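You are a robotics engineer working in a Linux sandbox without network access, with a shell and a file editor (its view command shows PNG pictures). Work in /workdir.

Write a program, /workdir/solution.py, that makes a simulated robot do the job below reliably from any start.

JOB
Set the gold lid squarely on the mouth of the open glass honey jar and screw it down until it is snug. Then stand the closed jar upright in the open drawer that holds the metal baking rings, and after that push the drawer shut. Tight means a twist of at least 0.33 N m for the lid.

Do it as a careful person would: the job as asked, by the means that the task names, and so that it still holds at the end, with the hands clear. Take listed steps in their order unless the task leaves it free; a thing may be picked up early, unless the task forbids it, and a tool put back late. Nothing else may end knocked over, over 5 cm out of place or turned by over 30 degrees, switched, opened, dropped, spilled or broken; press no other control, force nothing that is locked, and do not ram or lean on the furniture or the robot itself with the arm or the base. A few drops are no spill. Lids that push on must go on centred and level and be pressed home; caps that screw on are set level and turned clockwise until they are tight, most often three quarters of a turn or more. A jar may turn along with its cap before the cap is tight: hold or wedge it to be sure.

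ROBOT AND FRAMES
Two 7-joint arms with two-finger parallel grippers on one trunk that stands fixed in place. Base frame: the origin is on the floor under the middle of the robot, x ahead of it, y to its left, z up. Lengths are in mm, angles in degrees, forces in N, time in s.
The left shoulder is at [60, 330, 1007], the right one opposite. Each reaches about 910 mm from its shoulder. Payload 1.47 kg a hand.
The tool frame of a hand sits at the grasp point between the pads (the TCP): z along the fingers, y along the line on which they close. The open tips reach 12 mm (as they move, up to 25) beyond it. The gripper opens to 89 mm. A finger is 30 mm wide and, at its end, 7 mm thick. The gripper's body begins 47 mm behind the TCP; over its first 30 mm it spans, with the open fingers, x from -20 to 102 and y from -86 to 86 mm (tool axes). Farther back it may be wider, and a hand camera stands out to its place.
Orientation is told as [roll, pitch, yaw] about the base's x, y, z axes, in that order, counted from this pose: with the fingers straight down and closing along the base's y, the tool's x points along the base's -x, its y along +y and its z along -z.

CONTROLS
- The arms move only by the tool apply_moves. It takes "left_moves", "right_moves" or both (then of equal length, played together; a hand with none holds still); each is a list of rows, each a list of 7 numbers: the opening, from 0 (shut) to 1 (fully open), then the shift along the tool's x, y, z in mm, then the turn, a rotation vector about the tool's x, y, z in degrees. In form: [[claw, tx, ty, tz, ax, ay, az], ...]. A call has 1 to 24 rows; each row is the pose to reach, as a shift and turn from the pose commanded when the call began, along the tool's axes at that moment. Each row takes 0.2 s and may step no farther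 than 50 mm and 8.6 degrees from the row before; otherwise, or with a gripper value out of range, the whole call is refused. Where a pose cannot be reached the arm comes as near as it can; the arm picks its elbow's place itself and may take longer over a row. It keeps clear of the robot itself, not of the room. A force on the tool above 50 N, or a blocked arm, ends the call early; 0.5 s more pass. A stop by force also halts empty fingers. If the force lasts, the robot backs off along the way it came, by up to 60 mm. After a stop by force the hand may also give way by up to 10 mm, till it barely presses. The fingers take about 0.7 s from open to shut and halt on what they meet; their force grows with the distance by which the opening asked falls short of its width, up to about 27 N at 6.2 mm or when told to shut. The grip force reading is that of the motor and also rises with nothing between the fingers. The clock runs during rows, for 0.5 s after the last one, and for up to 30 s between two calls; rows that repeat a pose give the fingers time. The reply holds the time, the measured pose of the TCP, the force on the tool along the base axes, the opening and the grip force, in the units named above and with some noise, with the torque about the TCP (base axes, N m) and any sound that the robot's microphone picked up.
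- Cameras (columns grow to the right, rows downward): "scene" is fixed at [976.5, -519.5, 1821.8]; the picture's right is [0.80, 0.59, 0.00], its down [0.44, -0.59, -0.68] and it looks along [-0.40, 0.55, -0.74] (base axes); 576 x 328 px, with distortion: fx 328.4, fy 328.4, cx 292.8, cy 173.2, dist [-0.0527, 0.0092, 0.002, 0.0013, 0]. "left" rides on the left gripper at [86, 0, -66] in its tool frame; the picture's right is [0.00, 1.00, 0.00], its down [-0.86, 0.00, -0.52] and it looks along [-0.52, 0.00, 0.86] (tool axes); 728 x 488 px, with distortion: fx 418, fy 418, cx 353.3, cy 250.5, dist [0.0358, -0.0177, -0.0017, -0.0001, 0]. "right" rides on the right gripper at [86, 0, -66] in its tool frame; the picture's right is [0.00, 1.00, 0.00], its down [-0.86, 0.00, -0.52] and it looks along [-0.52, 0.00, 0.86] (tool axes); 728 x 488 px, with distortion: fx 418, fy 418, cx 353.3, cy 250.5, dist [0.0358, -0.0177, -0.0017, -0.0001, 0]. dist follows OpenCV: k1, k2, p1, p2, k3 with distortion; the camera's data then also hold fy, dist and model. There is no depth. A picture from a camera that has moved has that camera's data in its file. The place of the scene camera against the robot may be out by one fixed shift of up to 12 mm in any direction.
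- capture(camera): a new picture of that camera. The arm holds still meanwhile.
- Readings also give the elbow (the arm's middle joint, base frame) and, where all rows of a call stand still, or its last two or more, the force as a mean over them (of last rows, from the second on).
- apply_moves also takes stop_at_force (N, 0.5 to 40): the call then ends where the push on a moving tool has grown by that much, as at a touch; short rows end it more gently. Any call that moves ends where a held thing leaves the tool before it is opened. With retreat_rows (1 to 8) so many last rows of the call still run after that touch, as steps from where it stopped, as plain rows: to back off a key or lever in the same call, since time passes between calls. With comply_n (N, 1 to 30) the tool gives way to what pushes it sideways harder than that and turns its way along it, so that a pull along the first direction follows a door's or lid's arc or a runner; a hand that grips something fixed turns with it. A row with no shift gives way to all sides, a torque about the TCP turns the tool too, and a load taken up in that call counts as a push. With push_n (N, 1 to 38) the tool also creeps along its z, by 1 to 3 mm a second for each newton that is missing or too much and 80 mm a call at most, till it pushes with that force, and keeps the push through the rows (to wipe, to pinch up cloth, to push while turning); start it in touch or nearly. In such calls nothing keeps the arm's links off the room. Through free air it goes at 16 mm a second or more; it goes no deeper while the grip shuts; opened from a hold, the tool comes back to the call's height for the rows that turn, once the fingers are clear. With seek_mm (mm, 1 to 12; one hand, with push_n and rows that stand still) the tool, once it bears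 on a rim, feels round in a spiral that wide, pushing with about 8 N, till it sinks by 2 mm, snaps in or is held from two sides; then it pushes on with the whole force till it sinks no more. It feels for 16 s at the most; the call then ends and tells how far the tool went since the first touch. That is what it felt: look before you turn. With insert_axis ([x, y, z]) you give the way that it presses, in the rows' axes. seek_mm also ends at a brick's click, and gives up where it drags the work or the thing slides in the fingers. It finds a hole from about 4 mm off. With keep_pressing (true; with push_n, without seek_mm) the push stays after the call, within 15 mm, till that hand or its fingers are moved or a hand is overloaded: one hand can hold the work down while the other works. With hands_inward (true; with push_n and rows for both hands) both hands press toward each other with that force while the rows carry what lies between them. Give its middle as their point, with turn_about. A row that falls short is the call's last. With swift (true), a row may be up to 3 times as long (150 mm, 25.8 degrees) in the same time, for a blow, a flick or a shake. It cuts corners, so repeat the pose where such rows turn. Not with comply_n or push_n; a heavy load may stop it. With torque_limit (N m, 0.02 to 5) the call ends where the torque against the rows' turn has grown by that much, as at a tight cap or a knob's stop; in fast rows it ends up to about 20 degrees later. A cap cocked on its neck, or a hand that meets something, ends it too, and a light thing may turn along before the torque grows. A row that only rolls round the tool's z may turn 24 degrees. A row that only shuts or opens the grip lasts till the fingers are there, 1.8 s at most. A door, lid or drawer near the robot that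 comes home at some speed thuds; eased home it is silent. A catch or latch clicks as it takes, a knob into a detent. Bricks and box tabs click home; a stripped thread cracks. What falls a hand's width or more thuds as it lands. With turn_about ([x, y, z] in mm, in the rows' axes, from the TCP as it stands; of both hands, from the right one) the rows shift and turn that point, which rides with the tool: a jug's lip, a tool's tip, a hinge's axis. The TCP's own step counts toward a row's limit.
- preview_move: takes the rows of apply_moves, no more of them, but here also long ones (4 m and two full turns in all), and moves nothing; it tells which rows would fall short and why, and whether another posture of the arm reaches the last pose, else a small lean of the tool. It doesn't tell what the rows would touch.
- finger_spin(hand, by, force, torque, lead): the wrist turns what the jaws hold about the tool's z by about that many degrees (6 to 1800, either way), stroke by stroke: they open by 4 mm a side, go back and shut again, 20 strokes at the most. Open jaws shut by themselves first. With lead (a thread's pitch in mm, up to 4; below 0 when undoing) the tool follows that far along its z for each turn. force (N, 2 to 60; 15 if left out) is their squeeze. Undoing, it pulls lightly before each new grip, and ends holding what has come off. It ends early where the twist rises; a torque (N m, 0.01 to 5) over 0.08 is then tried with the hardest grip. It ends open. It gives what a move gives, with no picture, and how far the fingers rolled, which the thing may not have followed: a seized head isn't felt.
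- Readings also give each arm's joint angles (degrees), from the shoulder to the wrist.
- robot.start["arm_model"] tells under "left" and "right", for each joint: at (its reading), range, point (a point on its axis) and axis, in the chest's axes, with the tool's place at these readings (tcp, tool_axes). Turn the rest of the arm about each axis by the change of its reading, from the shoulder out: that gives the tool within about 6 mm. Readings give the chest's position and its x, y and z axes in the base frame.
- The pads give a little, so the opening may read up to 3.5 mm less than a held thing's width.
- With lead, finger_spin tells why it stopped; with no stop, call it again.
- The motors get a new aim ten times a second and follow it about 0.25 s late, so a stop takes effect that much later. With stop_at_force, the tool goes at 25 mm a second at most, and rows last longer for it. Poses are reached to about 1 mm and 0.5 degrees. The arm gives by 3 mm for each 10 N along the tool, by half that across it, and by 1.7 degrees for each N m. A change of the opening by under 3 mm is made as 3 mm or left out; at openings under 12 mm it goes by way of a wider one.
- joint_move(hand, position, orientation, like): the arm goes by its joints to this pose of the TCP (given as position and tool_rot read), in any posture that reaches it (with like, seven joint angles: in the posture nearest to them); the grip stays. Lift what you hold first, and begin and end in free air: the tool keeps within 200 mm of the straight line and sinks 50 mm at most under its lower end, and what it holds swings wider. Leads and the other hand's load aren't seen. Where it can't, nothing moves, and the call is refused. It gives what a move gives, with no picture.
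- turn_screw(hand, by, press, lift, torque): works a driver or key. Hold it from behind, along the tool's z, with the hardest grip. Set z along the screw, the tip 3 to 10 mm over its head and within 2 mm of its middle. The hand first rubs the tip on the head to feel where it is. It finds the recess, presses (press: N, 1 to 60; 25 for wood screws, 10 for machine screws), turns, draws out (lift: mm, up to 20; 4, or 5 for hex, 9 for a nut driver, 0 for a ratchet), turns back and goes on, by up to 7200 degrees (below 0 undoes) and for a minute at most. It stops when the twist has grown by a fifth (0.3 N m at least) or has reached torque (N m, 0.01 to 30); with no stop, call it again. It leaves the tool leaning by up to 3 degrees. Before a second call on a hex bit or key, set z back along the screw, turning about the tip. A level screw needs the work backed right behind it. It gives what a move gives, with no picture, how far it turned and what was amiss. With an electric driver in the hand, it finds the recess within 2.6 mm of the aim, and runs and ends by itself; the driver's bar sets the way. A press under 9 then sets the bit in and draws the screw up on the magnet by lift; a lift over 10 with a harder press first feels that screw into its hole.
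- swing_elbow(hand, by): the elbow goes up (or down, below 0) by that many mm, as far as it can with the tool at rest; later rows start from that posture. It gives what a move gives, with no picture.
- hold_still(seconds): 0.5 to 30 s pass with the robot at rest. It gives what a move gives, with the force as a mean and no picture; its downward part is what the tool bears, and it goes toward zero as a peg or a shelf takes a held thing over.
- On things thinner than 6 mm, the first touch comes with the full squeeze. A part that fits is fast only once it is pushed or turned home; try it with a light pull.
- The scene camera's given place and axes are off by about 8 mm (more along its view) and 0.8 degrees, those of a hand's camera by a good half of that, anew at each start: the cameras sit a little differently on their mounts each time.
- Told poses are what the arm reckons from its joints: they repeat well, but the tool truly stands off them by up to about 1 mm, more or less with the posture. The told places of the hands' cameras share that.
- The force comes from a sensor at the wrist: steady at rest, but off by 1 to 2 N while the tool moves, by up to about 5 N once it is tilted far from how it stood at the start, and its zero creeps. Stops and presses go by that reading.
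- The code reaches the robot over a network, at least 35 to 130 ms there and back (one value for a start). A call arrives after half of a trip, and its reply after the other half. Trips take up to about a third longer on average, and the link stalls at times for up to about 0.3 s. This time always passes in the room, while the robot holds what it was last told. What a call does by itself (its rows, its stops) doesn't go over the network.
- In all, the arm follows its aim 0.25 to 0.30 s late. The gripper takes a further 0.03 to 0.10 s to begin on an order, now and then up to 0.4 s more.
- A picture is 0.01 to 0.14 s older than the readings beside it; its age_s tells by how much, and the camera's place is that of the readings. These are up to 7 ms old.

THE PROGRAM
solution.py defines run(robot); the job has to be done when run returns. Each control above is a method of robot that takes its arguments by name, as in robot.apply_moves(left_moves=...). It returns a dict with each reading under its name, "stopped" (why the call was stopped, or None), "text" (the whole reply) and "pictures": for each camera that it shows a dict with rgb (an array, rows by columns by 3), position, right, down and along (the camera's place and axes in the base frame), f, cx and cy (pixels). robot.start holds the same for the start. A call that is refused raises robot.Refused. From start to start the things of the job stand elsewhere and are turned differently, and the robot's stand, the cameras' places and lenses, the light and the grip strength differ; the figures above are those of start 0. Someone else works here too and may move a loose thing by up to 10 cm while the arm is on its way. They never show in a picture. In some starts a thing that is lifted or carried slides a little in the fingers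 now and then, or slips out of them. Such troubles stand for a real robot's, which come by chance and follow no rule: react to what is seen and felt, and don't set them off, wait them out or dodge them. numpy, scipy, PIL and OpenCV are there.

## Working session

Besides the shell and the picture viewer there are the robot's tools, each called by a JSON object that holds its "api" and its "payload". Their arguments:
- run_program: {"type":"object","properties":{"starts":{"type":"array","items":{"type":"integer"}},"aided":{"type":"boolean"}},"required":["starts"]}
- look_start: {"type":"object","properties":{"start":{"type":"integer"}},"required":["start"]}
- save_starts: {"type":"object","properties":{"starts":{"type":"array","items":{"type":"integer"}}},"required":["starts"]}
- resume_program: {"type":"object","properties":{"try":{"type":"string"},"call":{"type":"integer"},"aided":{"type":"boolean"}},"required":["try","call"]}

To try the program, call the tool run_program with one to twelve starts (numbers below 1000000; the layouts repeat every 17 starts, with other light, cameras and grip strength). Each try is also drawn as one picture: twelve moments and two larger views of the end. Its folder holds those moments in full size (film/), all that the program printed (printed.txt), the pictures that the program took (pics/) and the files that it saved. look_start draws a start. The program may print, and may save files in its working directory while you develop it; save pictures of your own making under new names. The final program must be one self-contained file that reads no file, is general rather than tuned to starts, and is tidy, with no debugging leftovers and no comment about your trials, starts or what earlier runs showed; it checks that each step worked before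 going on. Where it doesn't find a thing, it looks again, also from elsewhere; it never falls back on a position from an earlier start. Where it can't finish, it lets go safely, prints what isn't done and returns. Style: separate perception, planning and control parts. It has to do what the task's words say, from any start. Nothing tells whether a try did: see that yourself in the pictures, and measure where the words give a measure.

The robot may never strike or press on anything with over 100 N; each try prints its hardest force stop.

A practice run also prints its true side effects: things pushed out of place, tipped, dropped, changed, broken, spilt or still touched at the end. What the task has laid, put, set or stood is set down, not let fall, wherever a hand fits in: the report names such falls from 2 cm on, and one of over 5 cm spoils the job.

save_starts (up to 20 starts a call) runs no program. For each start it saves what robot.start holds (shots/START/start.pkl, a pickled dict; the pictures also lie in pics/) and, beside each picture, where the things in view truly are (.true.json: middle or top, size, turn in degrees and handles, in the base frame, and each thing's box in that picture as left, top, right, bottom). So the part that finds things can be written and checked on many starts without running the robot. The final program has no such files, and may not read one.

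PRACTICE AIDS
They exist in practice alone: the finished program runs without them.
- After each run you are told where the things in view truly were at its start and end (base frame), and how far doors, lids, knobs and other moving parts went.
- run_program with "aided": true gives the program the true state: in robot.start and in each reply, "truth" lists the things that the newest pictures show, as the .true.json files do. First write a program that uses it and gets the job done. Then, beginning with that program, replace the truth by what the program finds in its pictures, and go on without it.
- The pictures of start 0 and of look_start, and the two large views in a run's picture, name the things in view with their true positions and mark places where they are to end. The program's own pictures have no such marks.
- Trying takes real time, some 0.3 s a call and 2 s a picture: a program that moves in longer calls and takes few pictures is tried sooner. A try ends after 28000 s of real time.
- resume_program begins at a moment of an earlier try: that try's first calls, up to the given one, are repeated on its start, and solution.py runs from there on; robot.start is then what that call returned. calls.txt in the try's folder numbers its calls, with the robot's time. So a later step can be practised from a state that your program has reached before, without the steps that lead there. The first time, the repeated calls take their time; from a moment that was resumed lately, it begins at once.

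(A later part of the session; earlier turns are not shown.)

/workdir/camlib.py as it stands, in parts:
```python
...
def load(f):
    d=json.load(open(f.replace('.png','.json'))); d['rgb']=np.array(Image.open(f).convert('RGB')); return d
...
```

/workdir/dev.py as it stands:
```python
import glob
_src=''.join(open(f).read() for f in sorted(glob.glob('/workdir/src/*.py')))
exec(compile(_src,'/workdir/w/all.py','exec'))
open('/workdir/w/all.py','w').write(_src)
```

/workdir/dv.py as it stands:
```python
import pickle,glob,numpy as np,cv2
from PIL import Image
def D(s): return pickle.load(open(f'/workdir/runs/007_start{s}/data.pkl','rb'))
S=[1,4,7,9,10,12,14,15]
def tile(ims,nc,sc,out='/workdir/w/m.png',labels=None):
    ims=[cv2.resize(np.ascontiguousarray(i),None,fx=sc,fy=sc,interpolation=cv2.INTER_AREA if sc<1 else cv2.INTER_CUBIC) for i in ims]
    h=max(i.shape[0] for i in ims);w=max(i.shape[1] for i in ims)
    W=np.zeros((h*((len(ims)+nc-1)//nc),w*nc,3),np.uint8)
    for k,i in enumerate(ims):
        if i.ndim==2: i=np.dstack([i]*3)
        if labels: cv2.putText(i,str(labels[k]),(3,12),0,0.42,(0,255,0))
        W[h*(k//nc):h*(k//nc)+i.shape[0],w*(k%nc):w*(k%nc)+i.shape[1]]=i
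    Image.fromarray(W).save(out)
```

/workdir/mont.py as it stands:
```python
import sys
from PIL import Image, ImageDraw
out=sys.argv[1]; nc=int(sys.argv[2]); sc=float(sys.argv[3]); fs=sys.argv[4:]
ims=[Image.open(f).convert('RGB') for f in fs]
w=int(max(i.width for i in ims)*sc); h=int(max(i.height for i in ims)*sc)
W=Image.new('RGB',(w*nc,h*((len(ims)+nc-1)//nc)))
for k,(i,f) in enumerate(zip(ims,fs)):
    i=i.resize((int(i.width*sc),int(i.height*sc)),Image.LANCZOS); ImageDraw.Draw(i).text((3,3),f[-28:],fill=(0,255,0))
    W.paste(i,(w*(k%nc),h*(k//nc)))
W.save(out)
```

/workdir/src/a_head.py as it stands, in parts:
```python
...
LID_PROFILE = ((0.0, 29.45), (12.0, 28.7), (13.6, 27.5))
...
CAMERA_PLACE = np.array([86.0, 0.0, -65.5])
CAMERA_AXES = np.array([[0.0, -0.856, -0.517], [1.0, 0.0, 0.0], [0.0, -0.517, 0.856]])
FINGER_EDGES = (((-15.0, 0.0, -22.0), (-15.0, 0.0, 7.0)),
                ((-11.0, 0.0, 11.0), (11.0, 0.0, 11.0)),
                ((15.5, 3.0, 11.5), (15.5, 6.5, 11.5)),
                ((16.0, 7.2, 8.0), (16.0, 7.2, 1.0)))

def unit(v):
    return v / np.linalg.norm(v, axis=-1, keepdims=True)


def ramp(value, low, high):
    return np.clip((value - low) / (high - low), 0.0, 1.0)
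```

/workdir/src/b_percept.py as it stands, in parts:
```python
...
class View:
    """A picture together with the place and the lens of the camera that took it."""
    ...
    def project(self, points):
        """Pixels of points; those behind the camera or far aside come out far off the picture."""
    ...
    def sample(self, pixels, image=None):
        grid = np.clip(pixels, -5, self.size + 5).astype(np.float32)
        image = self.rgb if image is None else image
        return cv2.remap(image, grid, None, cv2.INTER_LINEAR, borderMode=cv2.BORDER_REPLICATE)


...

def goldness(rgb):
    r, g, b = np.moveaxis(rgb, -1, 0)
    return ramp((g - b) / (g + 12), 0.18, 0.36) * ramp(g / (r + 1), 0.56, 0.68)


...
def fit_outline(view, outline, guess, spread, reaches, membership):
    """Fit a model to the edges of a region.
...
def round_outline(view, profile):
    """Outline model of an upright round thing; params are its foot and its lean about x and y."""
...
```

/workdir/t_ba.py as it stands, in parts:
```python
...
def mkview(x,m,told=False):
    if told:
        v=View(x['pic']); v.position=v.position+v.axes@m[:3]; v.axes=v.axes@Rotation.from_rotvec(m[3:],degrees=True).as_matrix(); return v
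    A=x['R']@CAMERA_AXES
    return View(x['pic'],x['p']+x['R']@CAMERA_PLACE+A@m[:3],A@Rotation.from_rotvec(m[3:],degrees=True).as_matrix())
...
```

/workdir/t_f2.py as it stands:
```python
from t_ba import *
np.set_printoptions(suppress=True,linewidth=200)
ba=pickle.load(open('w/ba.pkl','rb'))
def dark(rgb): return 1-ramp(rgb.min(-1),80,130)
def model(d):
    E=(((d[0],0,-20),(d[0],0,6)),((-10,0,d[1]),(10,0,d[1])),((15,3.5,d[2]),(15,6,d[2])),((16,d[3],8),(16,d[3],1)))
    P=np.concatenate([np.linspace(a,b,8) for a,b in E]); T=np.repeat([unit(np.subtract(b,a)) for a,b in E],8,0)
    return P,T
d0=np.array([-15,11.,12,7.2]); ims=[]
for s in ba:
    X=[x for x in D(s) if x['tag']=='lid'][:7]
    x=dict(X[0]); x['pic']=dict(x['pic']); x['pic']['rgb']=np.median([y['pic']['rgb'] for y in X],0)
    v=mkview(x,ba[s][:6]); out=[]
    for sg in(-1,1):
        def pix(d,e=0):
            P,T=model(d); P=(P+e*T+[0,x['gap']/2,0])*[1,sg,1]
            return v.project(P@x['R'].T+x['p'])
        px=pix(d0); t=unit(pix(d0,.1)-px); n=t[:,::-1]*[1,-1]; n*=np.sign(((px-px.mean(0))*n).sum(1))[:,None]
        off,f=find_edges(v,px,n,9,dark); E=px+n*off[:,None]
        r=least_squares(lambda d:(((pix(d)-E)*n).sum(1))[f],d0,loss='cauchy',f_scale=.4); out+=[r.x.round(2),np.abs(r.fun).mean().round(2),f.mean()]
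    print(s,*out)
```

View /workdir/w/m.png

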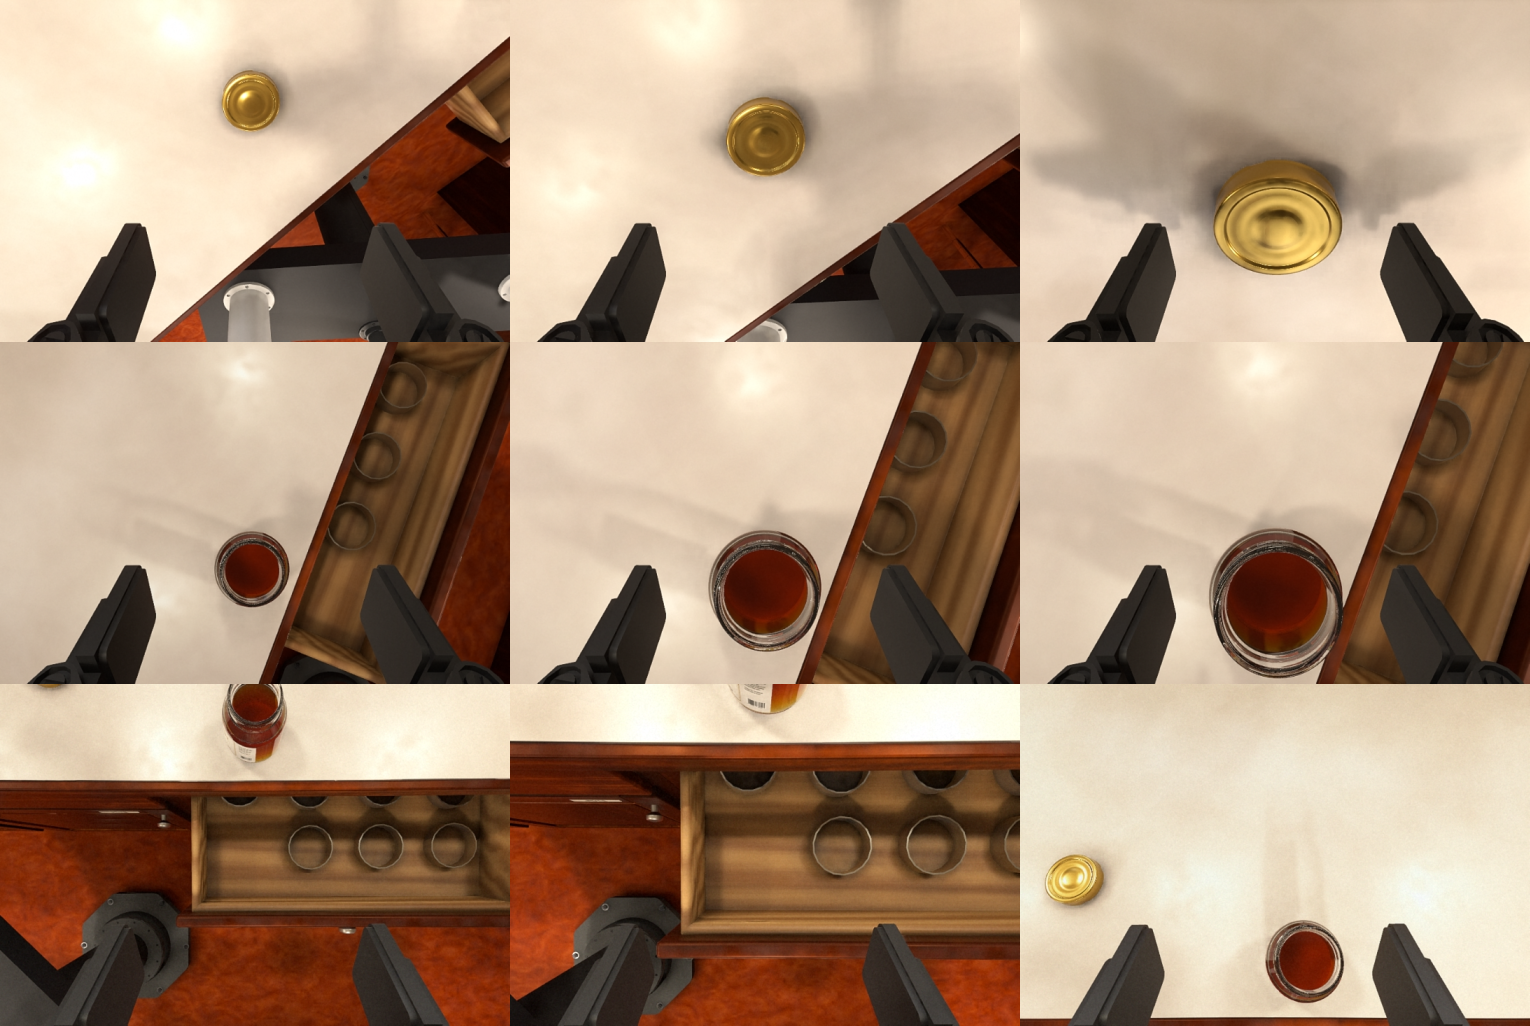

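View /workdir/w/scenes0.png

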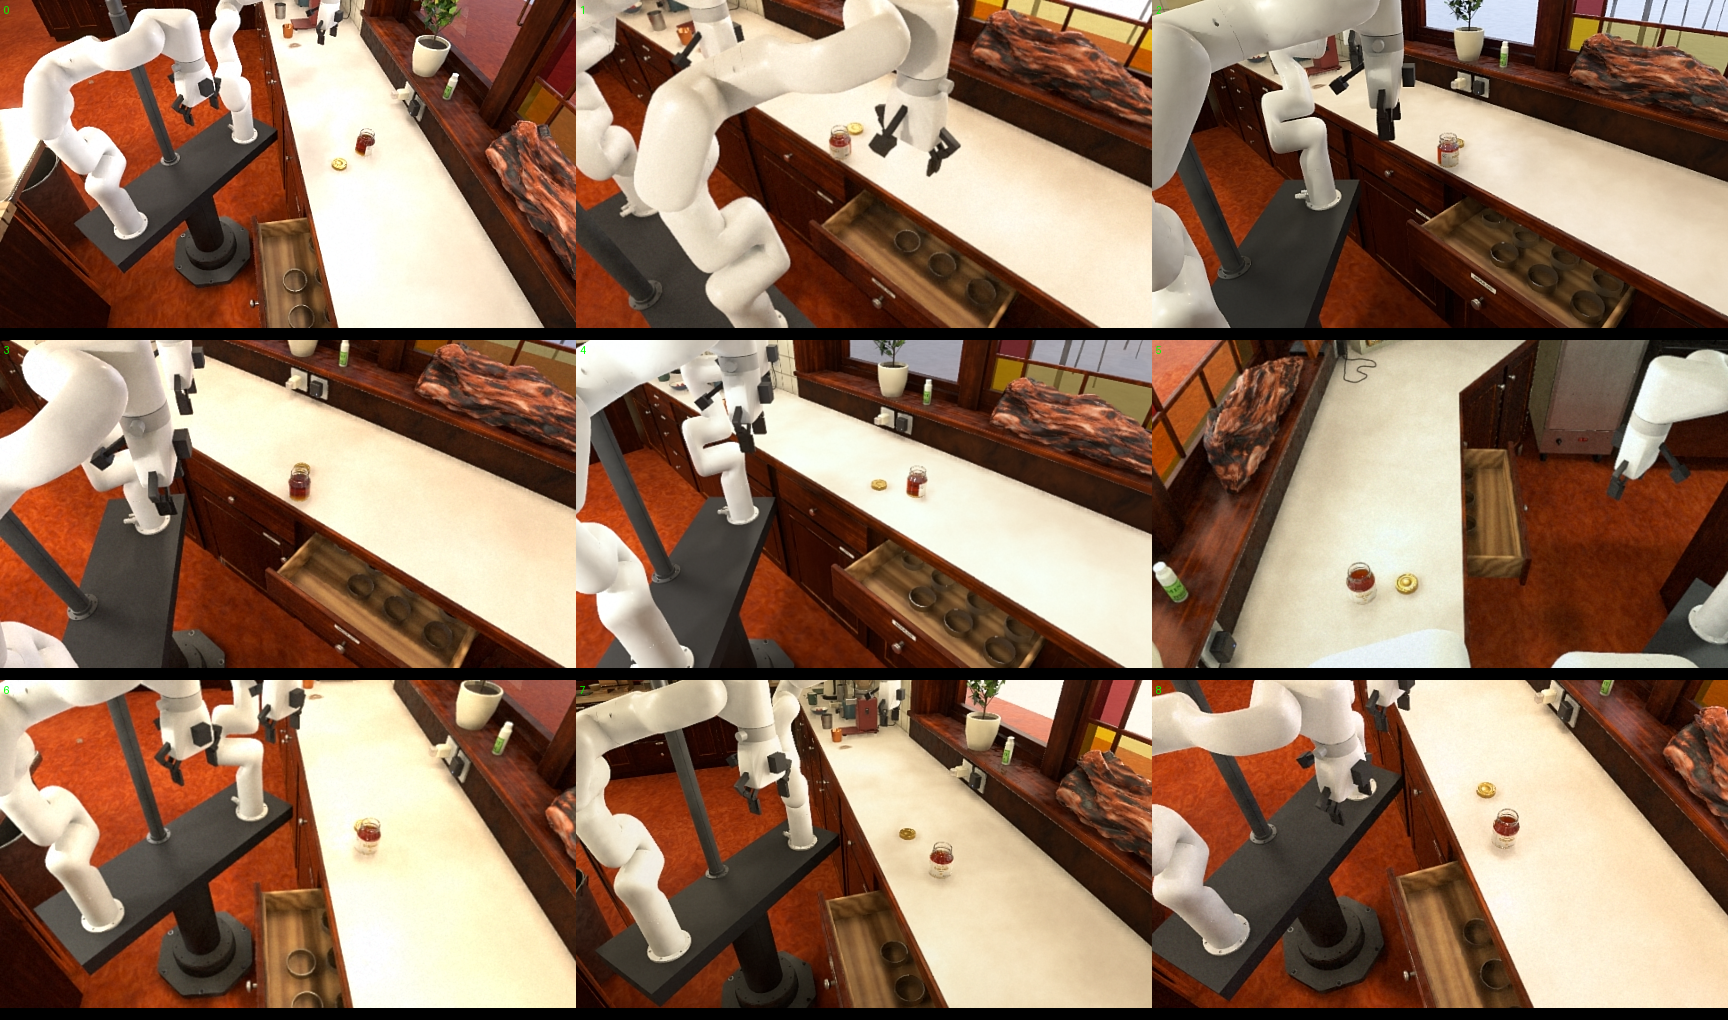

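```bash
cd /workdir && python3 t_f2.py; python3 - <<'E'
import pickle,numpy as np
np.set_printoptions(suppress=True,linewidth=200,precision=2)
print(pickle.load(open('/workdir/w/ba.pkl','rb')))
E
python3 summ.py 2>/dev/null | head -40; cat summ.py
```

```text
7 [-14.84  11.17  11.     6.85] 0.04 0.875 [-13.72  11.14  11.72   7.37] 0.09 0.875
9 [-15.11  11.76  11.1    6.58] 0.04 0.96875 [-15.08  11.85  11.14   6.55] 0.03 0.96875
10 [-15.33  11.69  10.94   6.47] 0.06 0.875 [-14.18  11.56  11.57   6.94] 0.08 0.875
12 [-14.08  11.83  12.04   7.01] 0.05 0.84375 [-14.4   12.06  12.12   6.97] 0.06 0.84375
14 [-13.9   10.66  11.28   7.51] 0.04 0.84375 [-13.42  10.64  11.6    7.63] 0.05 0.84375
15 [-14.11  10.91  11.22   7.13] 0.03 0.84375 [-13.29  10.65  11.48   7.46] 0.06 0.875
{7: array([ -2.57,   0.56,   3.67,  -0.11,   0.07,  -0.2 , 537.31, 353.42,  29.5 ,  28.68,  13.6 ]), 9: array([ -4.99,   3.  , -10.76,   0.03,   0.2 ,   0.04, 607.8 , 282.93,  29.41,  28.36,  11.27]), 10: array([  2.87,   0.12,  -1.47,   0.06,   0.05,  -0.28, 537.22, 353.47,  29.32,  28.52,  13.48]), 12: array([ -5.22,  -0.88,   3.06,   0.21,   0.39,  -0.02, 537.8 , 353.19,  29.31,  28.69,  13.74]), 14: array([  5.42,  -1.05,   6.24,  -0.69,   0.01,  -0.09, 537.37, 353.62,  29.65,  28.9 ,  13.74]), 15: array([  0.75,  -4.29,  -0.76,  -0.53,  -0.15,   0.22, 608.17, 283.05,  29.51,  28.75,  13.61])}
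== 0 L [290.8, 657.4, 1185.6] [0.0, 0.1, 0.0] R [314.4, -61.8, 1236.7] [0.0, 0.0, 0.0] [0.2, -0.1, 1007.1] [ 976.5 -519.5 1821.8] (328, 576, 3) (488, 728, 3) 418.0
    honey jar {'centre': [646.0, 410.0, 958.0], 'size': [70.0, 70.0, 96.0], 'yaw': 127.0, 'tilt': 0, 'foot_top_z': [910.0, 1006.0]}
    u tin drawer {'top': [842.0, -84.0, 739.0], 'size': [506.0, 451.0], 'yaw': -45.0}
    mould drawer {'centre': [795.0, -131.0, 766.0], 'handles': [[645.0, -281.0, 772.0]], 'moves': 'slides', 'axis': [-0.71, -0.71, 0.0], 'now': 200.0, 'shut_open': [0.0, 380.0]}
    night light {'centre': [635.0, 770.0, 980.0], 'size': [36.0, 42.0, 94.0], 'yaw': -45.0, 'tilt': 90, 'foot_top_z': [959.0, 1001.0]}
    potted lemon tree {'centre': [682.0, 851.0, 1281.0], 'size': [140.0, 272.0, 422.0], 'yaw': -135.0, 'tilt': 0, 'foot_top_z': [1070.0, 1492.0]}
== 1 L [320.4, -11.4, 1240.6] [0.0, 0.0, 0.0] R [393.7, -497.8, 1236.5] [0.0, 0.0, 0.0] [-0.0, 0.1, 1007.0] [ -14.6 -743.9 1670.3] (328, 576, 3) (488, 728, 3) 418.0
    honey jar {'centre': [560.0, -130.0, 958.0], 'size': [70.0, 70.0, 96.0], 'yaw': -86.0, 'tilt': 0, 'foot_top_z': [910.0, 1006.0]}
    u tin drawer {'top': [585.0, -505.0, 739.0], 'size': [506.0, 451.0], 'yaw': -90.0}
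    mould drawer {'centre': [519.0, -505.0, 766.0], 'handles': [[307.0, -505.0, 772.0]], 'moves': 'slides', 'axis': [-1.0, 0.0, 0.0], 'now': 200.0, 'shut_open': [0.0, 380.0]}
== 2 L [270.3, 283.4, 1245.7] [-0.1, 0.0, 0.0] R [390.1, -33.0, 1196.0] [0.0, 0.0, 0.0] [-0.1, 0.2, 1006.8] [ 503.5 -681.8 1493.4] (328, 576, 3) (488, 728, 3) 418.0
    honey jar {'centre': [509.0, 298.0, 958.0], 'size': [70.0, 70.0, 96.0], 'yaw': 57.0, 'tilt': 0, 'foot_top_z': [910.0, 1006.0]}
    u tin drawer {'top': [771.0, 57.0, 739.0], 'size': [506.0, 451.0], 'yaw': -45.0}
    mould drawer {'centre': [725.0, 10.0, 766.0], 'handles': [[574.0, -140.0, 772.0]], 'moves': 'slides', 'axis': [-0.71, -0.71, 0.0], 'now': 200.0, 'shut_open': [0.0, 380.0]}
    lid {'centre': [537.0, 424.0, 917.0], 'size': [60.0, 59.0, 14.0], 'yaw': -135.0, 'tilt': 0, 'foot_top_z': [910.0, 924.0]}
== 3 L [311.4, 237.8, 1270.7] [0.1, 0.1, 0.0] R [311.0, -77.2, 1269.3] [0.0, 0.0, 0.0] [-0.1, -0.0, 1006.9] [ 481.  -563.1 1725.4] (328, 576, 3) (488, 728, 3) 418.0
    honey jar {'centre': [587.0, 241.0, 958.0], 'size': [70.0, 70.0, 96.0], 'yaw': -162.0, 'tilt': 0, 'foot_top_z': [910.0, 1006.0]}
    u tin drawer {'top': [842.0, -14.0, 739.0], 'size': [506.0, 451.0], 'yaw': -45.0}
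    mould drawer {'centre': [795.0, -60.0, 766.0], 'handles': [[645.0, -211.0, 772.0]], 'moves': 'slides', 'axis': [-0.71, -0.71, 0.0], 'now': 200.0, 'shut_open': [0.0, 380.0]}
== 4 L [275.4, 163.4, 1288.2] [0.1, 0.0, 0.0] R [312.5, -71.9, 1255.8] [-0.1, -0.1, 0.0] [0.1, 0.1, 1007.0] [ 566.1 -787.3 1572.7] (328, 576, 3) (488, 728, 3) 418.0
    honey jar {'centre': [737.0, 238.0, 958.0], 'size': [70.0, 70.0, 96.0], 'yaw': 102.0, 'tilt': 0, 'foot_top_z': [910.0, 1006.0]}
    u tin drawer {'top': [842.0, -84.0, 739.0], 'size': [506.0, 451.0], 'yaw': -45.0}
    mould drawer {'centre': [795.0, -131.0, 766.0], 'handles': [[645.0, -281.0, 772.0]], 'moves': 'slides', 'axis': [-0.71, -0.71, 0.0], 'now': 200.0, 'shut_open': [0.0, 380.0]}
== 5 L [302.6, 648.4, 1231.7] [0.0, 0.0, 0.0] R [377.4, -106.5, 1221.1] [0.0, 0.0, -0.1] [-0.1, 0.0, 1007.0] [ 151.1  686.3 1846.4] (328, 576, 3) (488, 728, 3) 418.0
    honey jar {'centre': [735.0, 380.0, 958.0], 'size': [70.0, 70.0, 96.0], 'yaw': -116.0, 'tilt': 0, 'foot_top_z': [910.0, 1006.0]}
    u tin drawer {'top': [913.0, -84.0, 739.0], 'size': [506.0, 451.0], 'yaw': -45.0}
    mould drawer {'centre': [866.0, -131.0, 766.0], 'handles': [[716.0, -281.0, 772.0]], 'moves': 'slides', 'axis': [-0.71, -0.71, 0.0], 'now': 200.0, 'shut_open': [0.0, 380.0]}
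== 6 L [328.2, 214.0, 1227.7] [0.0, 0.0, 0.1] R [313.8, -65.6, 1242.3] [0.0, -0.1, 0.0] [-0.1, -0.1, 1007.0] [ 930.7 -491.6 1725.1] (328, 576, 3) (488, 728, 3) 418.0
    honey jar {'centre': [591.0, 286.0, 958.0], 'size': [70.0, 70.0, 96.0], 'yaw': 45.0, 'tilt': 0, 'foot_top_z': [910.0, 1006.0]}
    u tin drawer {'top': [771.0, -14.0, 739.0], 'size': [506.0, 451.0], 'yaw': -45.0}
    mould drawer {'centre': [725.0, -60.0, 766.0], 'handles': [[574.0, -211.0, 772.0]], 'moves': 'slides', 'axis': [-0.71, -0.71, 0.0], 'now': 200.0, 'shut_open': [0.0, 380.0]}
    lid {'centre': [537.0, 354.0, 917.0], 'size': [60.0, 59.0, 14.0], 'yaw': -135.0, 'tilt': 0, 'foot_top_z': [910.0, 924.0]}
== 7 L [310.6, 642.6, 1215.7] [0.0, 0.0, 0.0] R [377.0, -105.0, 1216.5] [-0.1, 0.1, 0.0] [-0.0, 0.0, 1007.1] [ 944.6 -638.6 1592.1] (328, 576, 3) (488, 728, 3) 418.0
    honey jar {'centre': [712.0, 210.0, 958.0], 'size': [70.0, 70.0, 96.0], 'yaw': 24.0, 'tilt': 0, 'foot_top_z': [910.0, 1006.0]}
    u tin drawer {'top': [771.0, -14.0, 739.0], 'size': [506.0, 451.0], 'yaw': -45.0}
    mould drawer {'centre': [725.0, -60.0, 766.0], 'handles': [[574.0, -211.0, 772.0]], 'moves': 'slides', 'axis': [-0.71, -0.71, 0.0], 'now': 200.0, 'shut_open': [0.0, 380.0]}
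    night light {'centre': [565.0, 840.0, 980.0], 'size': [36.0, 42.0, 94.0], 'yaw': -45.0, 'tilt': 90, 'foot_top_z': [959.0, 1001.0]}
    potted lemon tree {'centre': [611.0, 921.0, 1281.0], 'size': [140.0, 272.0, 422.0], 'yaw': -135.0, 'tilt': 0, 'foot_top_z': [1070.0, 1492.0]}
    plug-in charger {'centre': [655.0, 782.0, 980.0], 'size': [50.0, 58.0, 49.0], 'yaw': -45.0, 'tilt': 90, 'foot_top_z': [951.0, 1009.0]}
== 8 L [351.4, 173.8, 1224.0] [0.1, 0.1, 0.1] R [387.0, -61.4, 1162.0] [0.0, 0.0, 0.0] [0.0, -0.2, 1006.9] [ 805.7 -492.8 1758.2] (328, 576, 3) (488, 728, 3) 418.0
import pickle,json,sys,numpy as np
from PIL import Image, ImageDraw
S=[int(a) for a in sys.argv[1:]] or range(17)
for s in S:
    d=pickle.load(open(f'shots/{s}/start.pkl','rb'))
    th={}
    for c in ('scene','left','right'):
        for t in json.load(open(f'shots/{s}/pics/000_{c}.true.json'))['things']:
            th.setdefault(t['name'],t)
    print('==',s,'L',d['left_position'],d['left_tool_rot'],'R',d['right_position'],d['right_tool_rot'],d['chest position'], d['pictures']['scene']['position'],d['pictures']['scene']['rgb'].shape,d['pictures']['left']['rgb'].shape, d['pictures']['left']['f'])
    for n,t in th.items():
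        t=dict(t);t.pop('box',None);t.pop('name');print('   ',n,t)
```

```bash
cd /workdir && python3 - <<'E'
from dv import *
ims=[]
for s in (7,9,10,12):
    X=D(s); x=[x for x in X if x['tag']=='lid'][0]
    im=x['pic']['rgb'][280:488,60:300].astype(float)
    ims.append((255*(im/255)**0.6).astype(np.uint8))
tile(ims,2,3)
E
```

```text
(no output)
```

View /workdir/w/m.png

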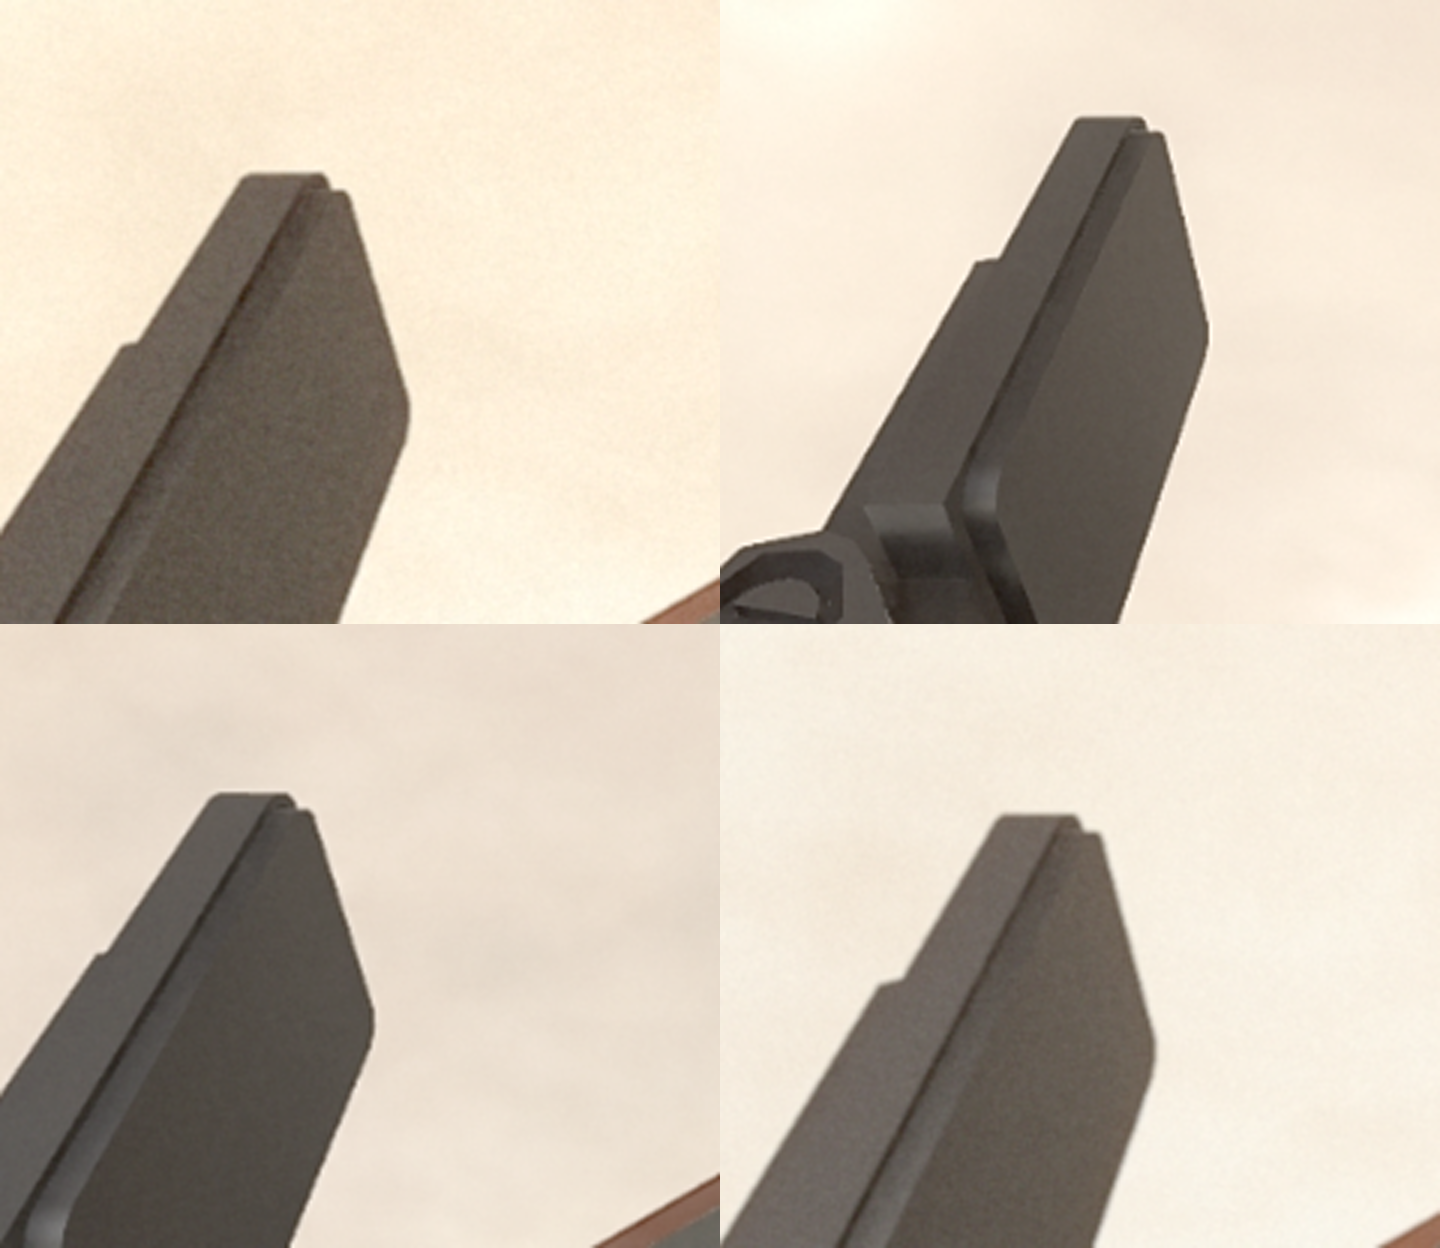

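```bash
cd /workdir && python3 - <<'E'
import re
s=open('src/a_head.py').read()
a=s.index('FINGER_EDGES'); b=s.index('\n\n\ndef unit')
s=s[:a]+'''FINGER_EDGES = (((-14.3, 0.0, -20.0), (-14.3, 0.0, 6.0)),
                ((-10.0, 0.0, 11.3), (10.0, 0.0, 11.3)),
                ((15.0, 3.5, 11.4), (15.0, 6.0, 11.4)),
                ((16.0, 7.05, 8.0), (16.0, 7.05, 1.0)))'''+s[b:]
open('src/a_head.py','w').write(s)
E
cat > src/c_calib.py <<'E'

def camera_pose(mount):
    """Place and axes of a hand's camera in the tool frame, given its shift and turn on the mount."""
    turn = Rotation.from_rotvec(mount[3:], degrees=True).as_matrix()
    return CAMERA_PLACE + CAMERA_AXES @ mount[:3], CAMERA_AXES @ turn


def fit_mount(picture, gap):
    """Tell from the open fingers how the camera sits. Gives the mount and the share confirmed."""
    view = View(picture, *camera_pose(np.zeros(6)))
    finger = np.concatenate([np.linspace(a, b, 8) for a, b in FINGER_EDGES]) + [0, gap / 2, 0]
    points = np.stack([finger, finger * [1, -1, 1]])
    flat = view.project(points).reshape(2, -1, 8, 2)
    normals = np.repeat(unit(flat[:, :, -1] - flat[:, :, 0])[..., ::-1] * [1, -1], 8, axis=1)
    flat = flat.reshape(2, -1, 2)
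    normals *= np.sign(((flat - flat.mean(1, keepdims=True)) * normals).sum(-1, keepdims=True))
    points, normals = points.reshape(-1, 3), normals.reshape(-1, 2)

    shifts = np.array(list(product(np.arange(-12, 12.1), np.arange(-12, 12.1), range(-18, 19, 2))))
    pixels = view.project(points - (shifts @ CAMERA_AXES.T)[:, None])
    dark = cv2.GaussianBlur(darkness(view.rgb), (0, 0), 1.5)
    contrast = view.sample(pixels - 3 * normals, dark) - view.sample(pixels + 3 * normals, dark)
    shift = shifts[contrast.mean(1).argmax()]

    def pixels_of(mount):
        view.position, view.axes = camera_pose(mount)
        return view.project(points)

    mount, confirmed = fit_outline(view, lambda _: (pixels_of, normals), np.r_[shift, 0, 0, 0],
                                   np.array([8, 8, 8, 0.15, 0.15, 0.3]), (6, 3, 2), darkness)
    return mount, confirmed.mean()
E
python3 - <<'E'
s=open('/workdir/src/b_percept.py').read()
if 'def darkness' not in s:
    s=s.replace('def goldness(rgb):','''def darkness(rgb):
    return 1 - ramp(rgb.min(-1), 80, 130)


def goldness(rgb):''')
open('/workdir/src/b_percept.py','w').write(s)
E
cat > t_c.py <<'E'
from t_ba import *
import time
np.set_printoptions(suppress=True,linewidth=200,precision=2)
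ba=pickle.load(open('w/ba.pkl','rb'))
for s in S:
    X=D(s); ms={}
    for x in X:
        t=time.time(); m,sup=fit_mount(x['pic'],x['gap'])
        ms.setdefault(x['side'],[]).append((sup,m,x['tag']))
    for side in ms:
        print(s,side,[round(a[0],2) for a in ms[side]]); 
        good=np.array([a[1] for a in ms[side] if a[0]>0.8])
        if len(good): print('   ',good.mean(0),good.std(0), ba[s][:6] if s in ba and side=='left' else '')
    if s in ba:
        m=max(ms['left'],key=lambda a:a[0])[1]
        for x in X:
            if x['tag'] not in('lid','lidfar'): continue
            lid=np.r_[ba[s][6:8],910]
            v=mkview(x,m); p,ok=fit_outline(v,round_outline(v,LID_PROFILE),[*lid,0,0],np.array([10,10,.01,.01,.01]),(24,10,4,2),goldness)
            p2,ok=fit_outline(v,round_outline(v,LID_PROFILE),p,np.array([10,10,10,.01,.01]),(4,2),goldness)
            print('      ',round(x['p'][2]),(p[:3]-lid)@x['R'],(p2[:3]-lid)@x['R'],round(ok.mean(),2))
print(time.time()-t)
E
python3 t_c.py
```

```text
1 left [np.float64(0.88), np.float64(0.44), np.float64(0.44), np.float64(0.44)]
    [ 4.6   0.38  0.27  0.2  -0.25  0.26] [0. 0. 0. 0. 0. 0.] 
1 right [np.float64(0.12), np.float64(0.12), np.float64(0.16), np.float64(0.86)]
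    [ 1.97  0.35  3.08 -0.06 -0.37 -0.02] [0. 0. 0. 0. 0. 0.] 
4 left [np.float64(0.45), np.float64(0.91), np.float64(0.91), np.float64(0.91)]
    [-4.72  0.55 -4.38  0.14  0.03  0.04] [0.02 0.01 0.01 0.   0.01 0.  ] 
4 right [np.float64(0.19), np.float64(0.0), np.float64(0.19), np.float64(0.81)]
    [ 1.43 -7.21 -1.44  0.42 -0.12 -0.66] [0. 0. 0. 0. 0. 0.] 
7 left [np.float64(0.42), np.float64(0.44), np.float64(0.67), np.float64(0.88), np.float64(0.88), np.float64(0.88), np.float64(0.88), np.float64(0.88), np.float64(0.88), np.float64(0.88), np.float64(0.8), np.float64(0.88), np.float64(0.88)]
    [-2.75  0.81  3.74  0.05  0.18  0.07] [0.08 0.05 0.03 0.03 0.04 0.01] [-2.57  0.56  3.67 -0.11  0.07 -0.2 ]
7 right [np.float64(0.12), np.float64(0.17), np.float64(0.17), np.float64(0.73)]
       1130 [0.44 0.53 0.  ] [-0.42  0.12  3.38] 0.74
       1040 [0.53 0.19 0.01] [0.42 0.17 0.26] 0.69
       1040 [ 0.19  0.22 -0.  ] [ 0.27  0.24 -0.26] 0.59
       1040 [0.33 0.43 0.01] [0.2  0.46 0.34] 0.71
       945 [ 0.21  0.08 -0.01] [ 0.37  0.04 -0.29] 0.54
       945 [ 0.19 -0.09  0.02] [ 0.06 -0.09  0.2 ] 0.88
       945 [ 0.06  0.01 -0.  ] [ 0.08  0.02 -0.03] 0.65
       944 [ 0.17 -0.06  0.01] [ 0.1  -0.05  0.12] 0.86
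       945 [ 0.24 -0.16  0.12] [ 0.19 -0.16  0.15] 0.67
       1040 [0.56 0.02 0.33] [-0.42  0.06  1.73] 0.74
9 left [np.float64(0.48), np.float64(0.53), np.float64(0.75), np.float64(0.97), np.float64(0.97), np.float64(0.97), np.float64(0.97), np.float64(0.97), np.float64(0.97), np.float64(0.95), np.float64(0.48), np.float64(0.48), np.float64(0.48)]
    [ -5.08   2.47 -11.49  -0.08   0.24   0.05] [0.04 0.04 0.02 0.02 0.02 0.  ] [ -4.99   3.   -10.76   0.03   0.2    0.04]
9 right [np.float64(0.14), np.float64(0.17), np.float64(0.12), np.float64(0.88)]
    [ 0.56 -3.57 -9.5  -0.   -0.26  0.28] [0. 0. 0. 0. 0. 0.] 
       1130 [0.32 0.38 0.  ] [-0.34  0.34  2.69] 0.84
       1040 [0.45 0.25 0.01] [0.1  0.27 0.98] 0.67
       1040 [ 0.29 -0.06  0.01] [-0.19 -0.22  1.31] 0.79
       1041 [ 0.36  0.15 -0.01] [ 0.73  0.12 -0.74] 0.87
       944 [0.47 0.05 0.02] [0.26 0.08 0.34] 0.77
       945 [ 0.48 -0.04  0.03] [ 0.05 -0.1   0.67] 0.85
       945 [0.5  0.01 0.03] [0.01 0.06 0.73] 0.78
       945 [ 0.47 -0.05  0.03] [ 0.08 -0.03  0.63] 0.84
       946 [0.25 0.16 0.13] [-0.27  0.19  0.88] 0.57
       1040 [0.22 0.06 0.13] [-1.48 -0.02  2.62] 0.83
10 left [np.float64(0.44), np.float64(0.5), np.float64(0.58), np.float64(0.88), np.float64(0.88), np.float64(0.88), np.float64(0.88), np.float64(0.88), np.float64(0.88), np.float64(0.89), np.float64(0.84), np.float64(0.89), np.float64(0.89)]
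    [ 2.84  0.   -2.03  0.11  0.08 -0.03] [0.06 0.03 0.03 0.02 0.03 0.  ] [ 2.87  0.12 -1.47  0.06  0.05 -0.28]
10 right [np.float64(0.12), np.float64(0.12), np.float64(0.16), np.float64(0.88)]
    [-2.08 -2.49 -5.12  0.04  0.12 -0.01] [0. 0. 0. 0. 0. 0.] 
       1130 [0.48 0.05 0.  ] [-0.01 -0.15  1.63] 0.69
       1040 [0.34 0.12 0.  ] [0.27 0.09 0.2 ] 0.73
       1040 [0.18 0.24 0.  ] [0.12 0.23 0.16] 0.64
       1040 [0.58 0.45 0.01] [0.12 0.45 1.2 ] 0.8
       945 [ 0.15 -0.1  -0.  ] [ 0.17 -0.09 -0.05] 0.56
       945 [ 0.27 -0.03  0.01] [ 0.17 -0.06  0.16] 0.85
       944 [ 0.18 -0.12  0.02] [-0.02 -0.18  0.35] 0.69
       946 [0.21 0.09 0.01] [0.13 0.08 0.14] 0.83
       945 [ 0.1  -0.12  0.04] [ 0.26 -0.09 -0.06] 0.66
       1040 [ 0.57 -0.    0.33] [-0.64 -0.16  1.6 ] 0.65
12 left [np.float64(0.41), np.float64(0.31), np.float64(0.64), np.float64(0.88), np.float64(0.88), np.float64(0.88), np.float64(0.88), np.float64(0.88), np.float64(0.88), np.float64(0.88), np.float64(0.88), np.float64(0.88), np.float64(0.88)]
    [-5.04 -0.4   2.37  0.3   0.34  0.02] [0.04 0.02 0.02 0.01 0.01 0.01] [-5.22 -0.88  3.06  0.21  0.39 -0.02]
12 right [np.float64(0.12), np.float64(0.12), np.float64(0.27), np.float64(0.86)]
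    [-2.08 -0.89  0.62  0.26 -0.07 -0.21] [0. 0. 0. 0. 0. 0.] 
       1130 [-0.22  0.1   0.  ] [-0.51  0.03  1.01] 0.68
       1041 [-0.14 -0.2  -0.  ] [-0.04 -0.17 -0.26] 0.7
       1039 [-0.28  0.14 -0.  ] [-0.21  0.14 -0.18] 0.67
       1040 [-0.17  0.37  0.  ] [-1.8   1.26  4.58] 0.56
       946 [-0.26  0.19 -0.01] [ 0.27  0.1  -1.05] 0.51
       945 [-0.59  0.08 -0.03] [-0.19  0.12 -0.6 ] 0.88
       945 [-0.32 -0.09 -0.02] [ 0.   -0.01 -0.58] 0.69
       946 [-0.81 -0.17 -0.02] [-0.02  0.05 -0.82] 0.86
       945 [-0.6  -0.04 -0.28] [ 0.54  0.01 -0.84] 0.66
       1039 [ 0.3  -0.09  0.18] [-0.01 -0.06  0.47] 0.66
14 left [np.float64(0.42), np.float64(0.42), np.float64(0.47), np.float64(0.84), np.float64(0.84), np.float64(0.84), np.float64(0.84), np.float64(0.84), np.float64(0.84), np.float64(0.84), np.float64(0.42), np.float64(0.42), np.float64(0.42)]
    [ 5.36 -0.18  6.91 -0.31  0.05  0.03] [0.07 0.03 0.02 0.02 0.03 0.01] [ 5.42 -1.05  6.24 -0.69  0.01 -0.09]
14 right [np.float64(0.12), np.float64(0.12), np.float64(0.0), np.float64(0.91)]
    [ 2.98  4.13 -7.45  0.02  0.25  0.08] [0. 0. 0. 0. 0. 0.] 
       1130 [0.8  0.21 0.  ] [0.43 0.14 1.59] 0.75
       1040 [0.67 0.21 0.  ] [-0.08  0.07  2.82] 0.59
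       1040 [ 0.22 -0.03 -0.  ] [ 0.23 -0.03 -0.04] 0.62
       1040 [ 0.3   0.08 -0.01] [ 0.8   0.16 -0.84] 0.79
       945 [0.13 0.09 0.01] [0.08 0.09 0.08] 0.88
       945 [0.04 0.08 0.02] [-0.06  0.07  0.14] 0.85
       944 [0.06 0.1  0.01] [-0.1   0.03  0.21] 0.67
       945 [ 0.14 -0.05  0.  ] [ 0.11 -0.05  0.05] 0.83
       945 [ 0.4  -0.13  0.2 ] [ 0.32 -0.16  0.27] 0.7
       1040 [0.86 0.08 0.5 ] [-0.25 -0.14  2.22] 0.74
15 left [np.float64(0.44), np.float64(0.42), np.float64(0.47), np.float64(0.86), np.float64(0.86), np.float64(0.86), np.float64(0.86), np.float64(0.84), np.float64(0.86), np.float64(0.86), np.float64(0.42), np.float64(0.48), np.float64(0.69)]
    [ 0.48 -3.32 -0.5  -0.03 -0.05  0.3 ] [0.05 0.05 0.03 0.03 0.03 0.01] [ 0.75 -4.29 -0.76 -0.53 -0.15  0.22]
15 right [np.float64(0.12), np.float64(0.0), np.float64(0.0), np.float64(0.88)]
    [ 5.23 -0.09 -0.67  0.27 -0.14 -0.09] [0. 0. 0. 0. 0. 0.] 
       1130 [1.88 0.34 0.01] [1.2  0.12 2.24] 0.85
       1040 [ 1.11  0.27 -0.  ] [0.74 0.25 0.9 ] 0.71
       1040 [0.93 0.27 0.  ] [0.71 0.23 0.55] 0.68
       1040 [ 0.69 -0.02 -0.01] [ 1.1  -0.04 -0.78] 0.84
       945 [0.33 0.15 0.02] [-0.05  0.13  0.68] 0.66
       944 [ 0.22 -0.17  0.03] [-0.09 -0.21  0.5 ] 0.85
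       946 [0.11 0.01 0.02] [-0.32 -0.07  0.73] 0.66
       945 [ 0.17 -0.19  0.02] [-0.07 -0.17  0.44] 0.84
       945 [ 0.5  -0.12  0.24] [ 0.44 -0.12  0.29] 0.66
       1040 [1.34 0.29 0.78] [-0.48 -0.04  3.19] 0.77
0.524228572845459
```

```bash
cd /workdir && ls runs/005_start13/pics/*.png runs/003_start8/pics/*.png | tr '\n' ' '; python3 mont.py w/m2.png 2 1 runs/005_start13/pics/014_right.png runs/005_start13/pics/016_right.png runs/005_start13/pics/046_right.png runs/005_start13/pics/049_right.png runs/005_start13/pics/076_right.png runs/005_start13/pics/045_left.png
```

```text
runs/003_start8/pics/000_left.png runs/003_start8/pics/000_right.png runs/003_start8/pics/000_scene.png runs/003_start8/pics/005_left.png runs/003_start8/pics/007_left.png runs/003_start8/pics/016_left.png runs/003_start8/pics/018_left.png runs/003_start8/pics/021_left.png runs/003_start8/pics/025_right.png runs/003_start8/pics/028_right.png runs/003_start8/pics/030_right.png runs/003_start8/pics/035_right.png runs/003_start8/pics/040_right.png runs/003_start8/pics/044_right.png runs/003_start8/pics/049_right.png runs/003_start8/pics/054_right.png runs/005_start13/pics/000_left.png runs/005_start13/pics/000_right.png runs/005_start13/pics/000_scene.png runs/005_start13/pics/003_left.png runs/005_start13/pics/005_left.png runs/005_start13/pics/009_right.png runs/005_start13/pics/011_right.png runs/005_start13/pics/014_right.png runs/005_start13/pics/016_right.png runs/005_start13/pics/018_left.png runs/005_start13/pics/021_left.png runs/005_start13/pics/023_left.png runs/005_start13/pics/028_left.png runs/005_start13/pics/035_left.png runs/005_start13/pics/037_left.png runs/005_start13/pics/044_left.png runs/005_start13/pics/046_right.png runs/005_start13/pics/048_left.png runs/005_start13/pics/049_right.png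 runs/005_start13/pics/051_right.png runs/005_start13/pics/054_right.png runs/005_start13/pics/059_right.png runs/005_start13/pics/061_right.png runs/005_start13/pics/066_right.png runs/005_start13/pics/068_right.png runs/005_start13/pics/073_right.png runs/005_start13/pics/076_right.png Traceback (most recent call last):
  File "/workdir/mont.py", line 4, in <module>
    ims=[Image.open(f).convert('RGB') for f in fs]
         ~~~~~~~~~~^^^
    fp = builtins.open(filename, "rb")
FileNotFoundError: [Errno 2] No such file or directory: 'runs/005_start13/pics/045_left.png'
```

```bash
cd /workdir && P=runs/005_start13/pics; python3 mont.py w/m2.png 2 1 $P/011_right.png $P/014_right.png $P/016_right.png $P/046_right.png $P/049_right.png $P/076_right.png $P/044_left.png $P/048_left.png
```

```text
(no output)
```

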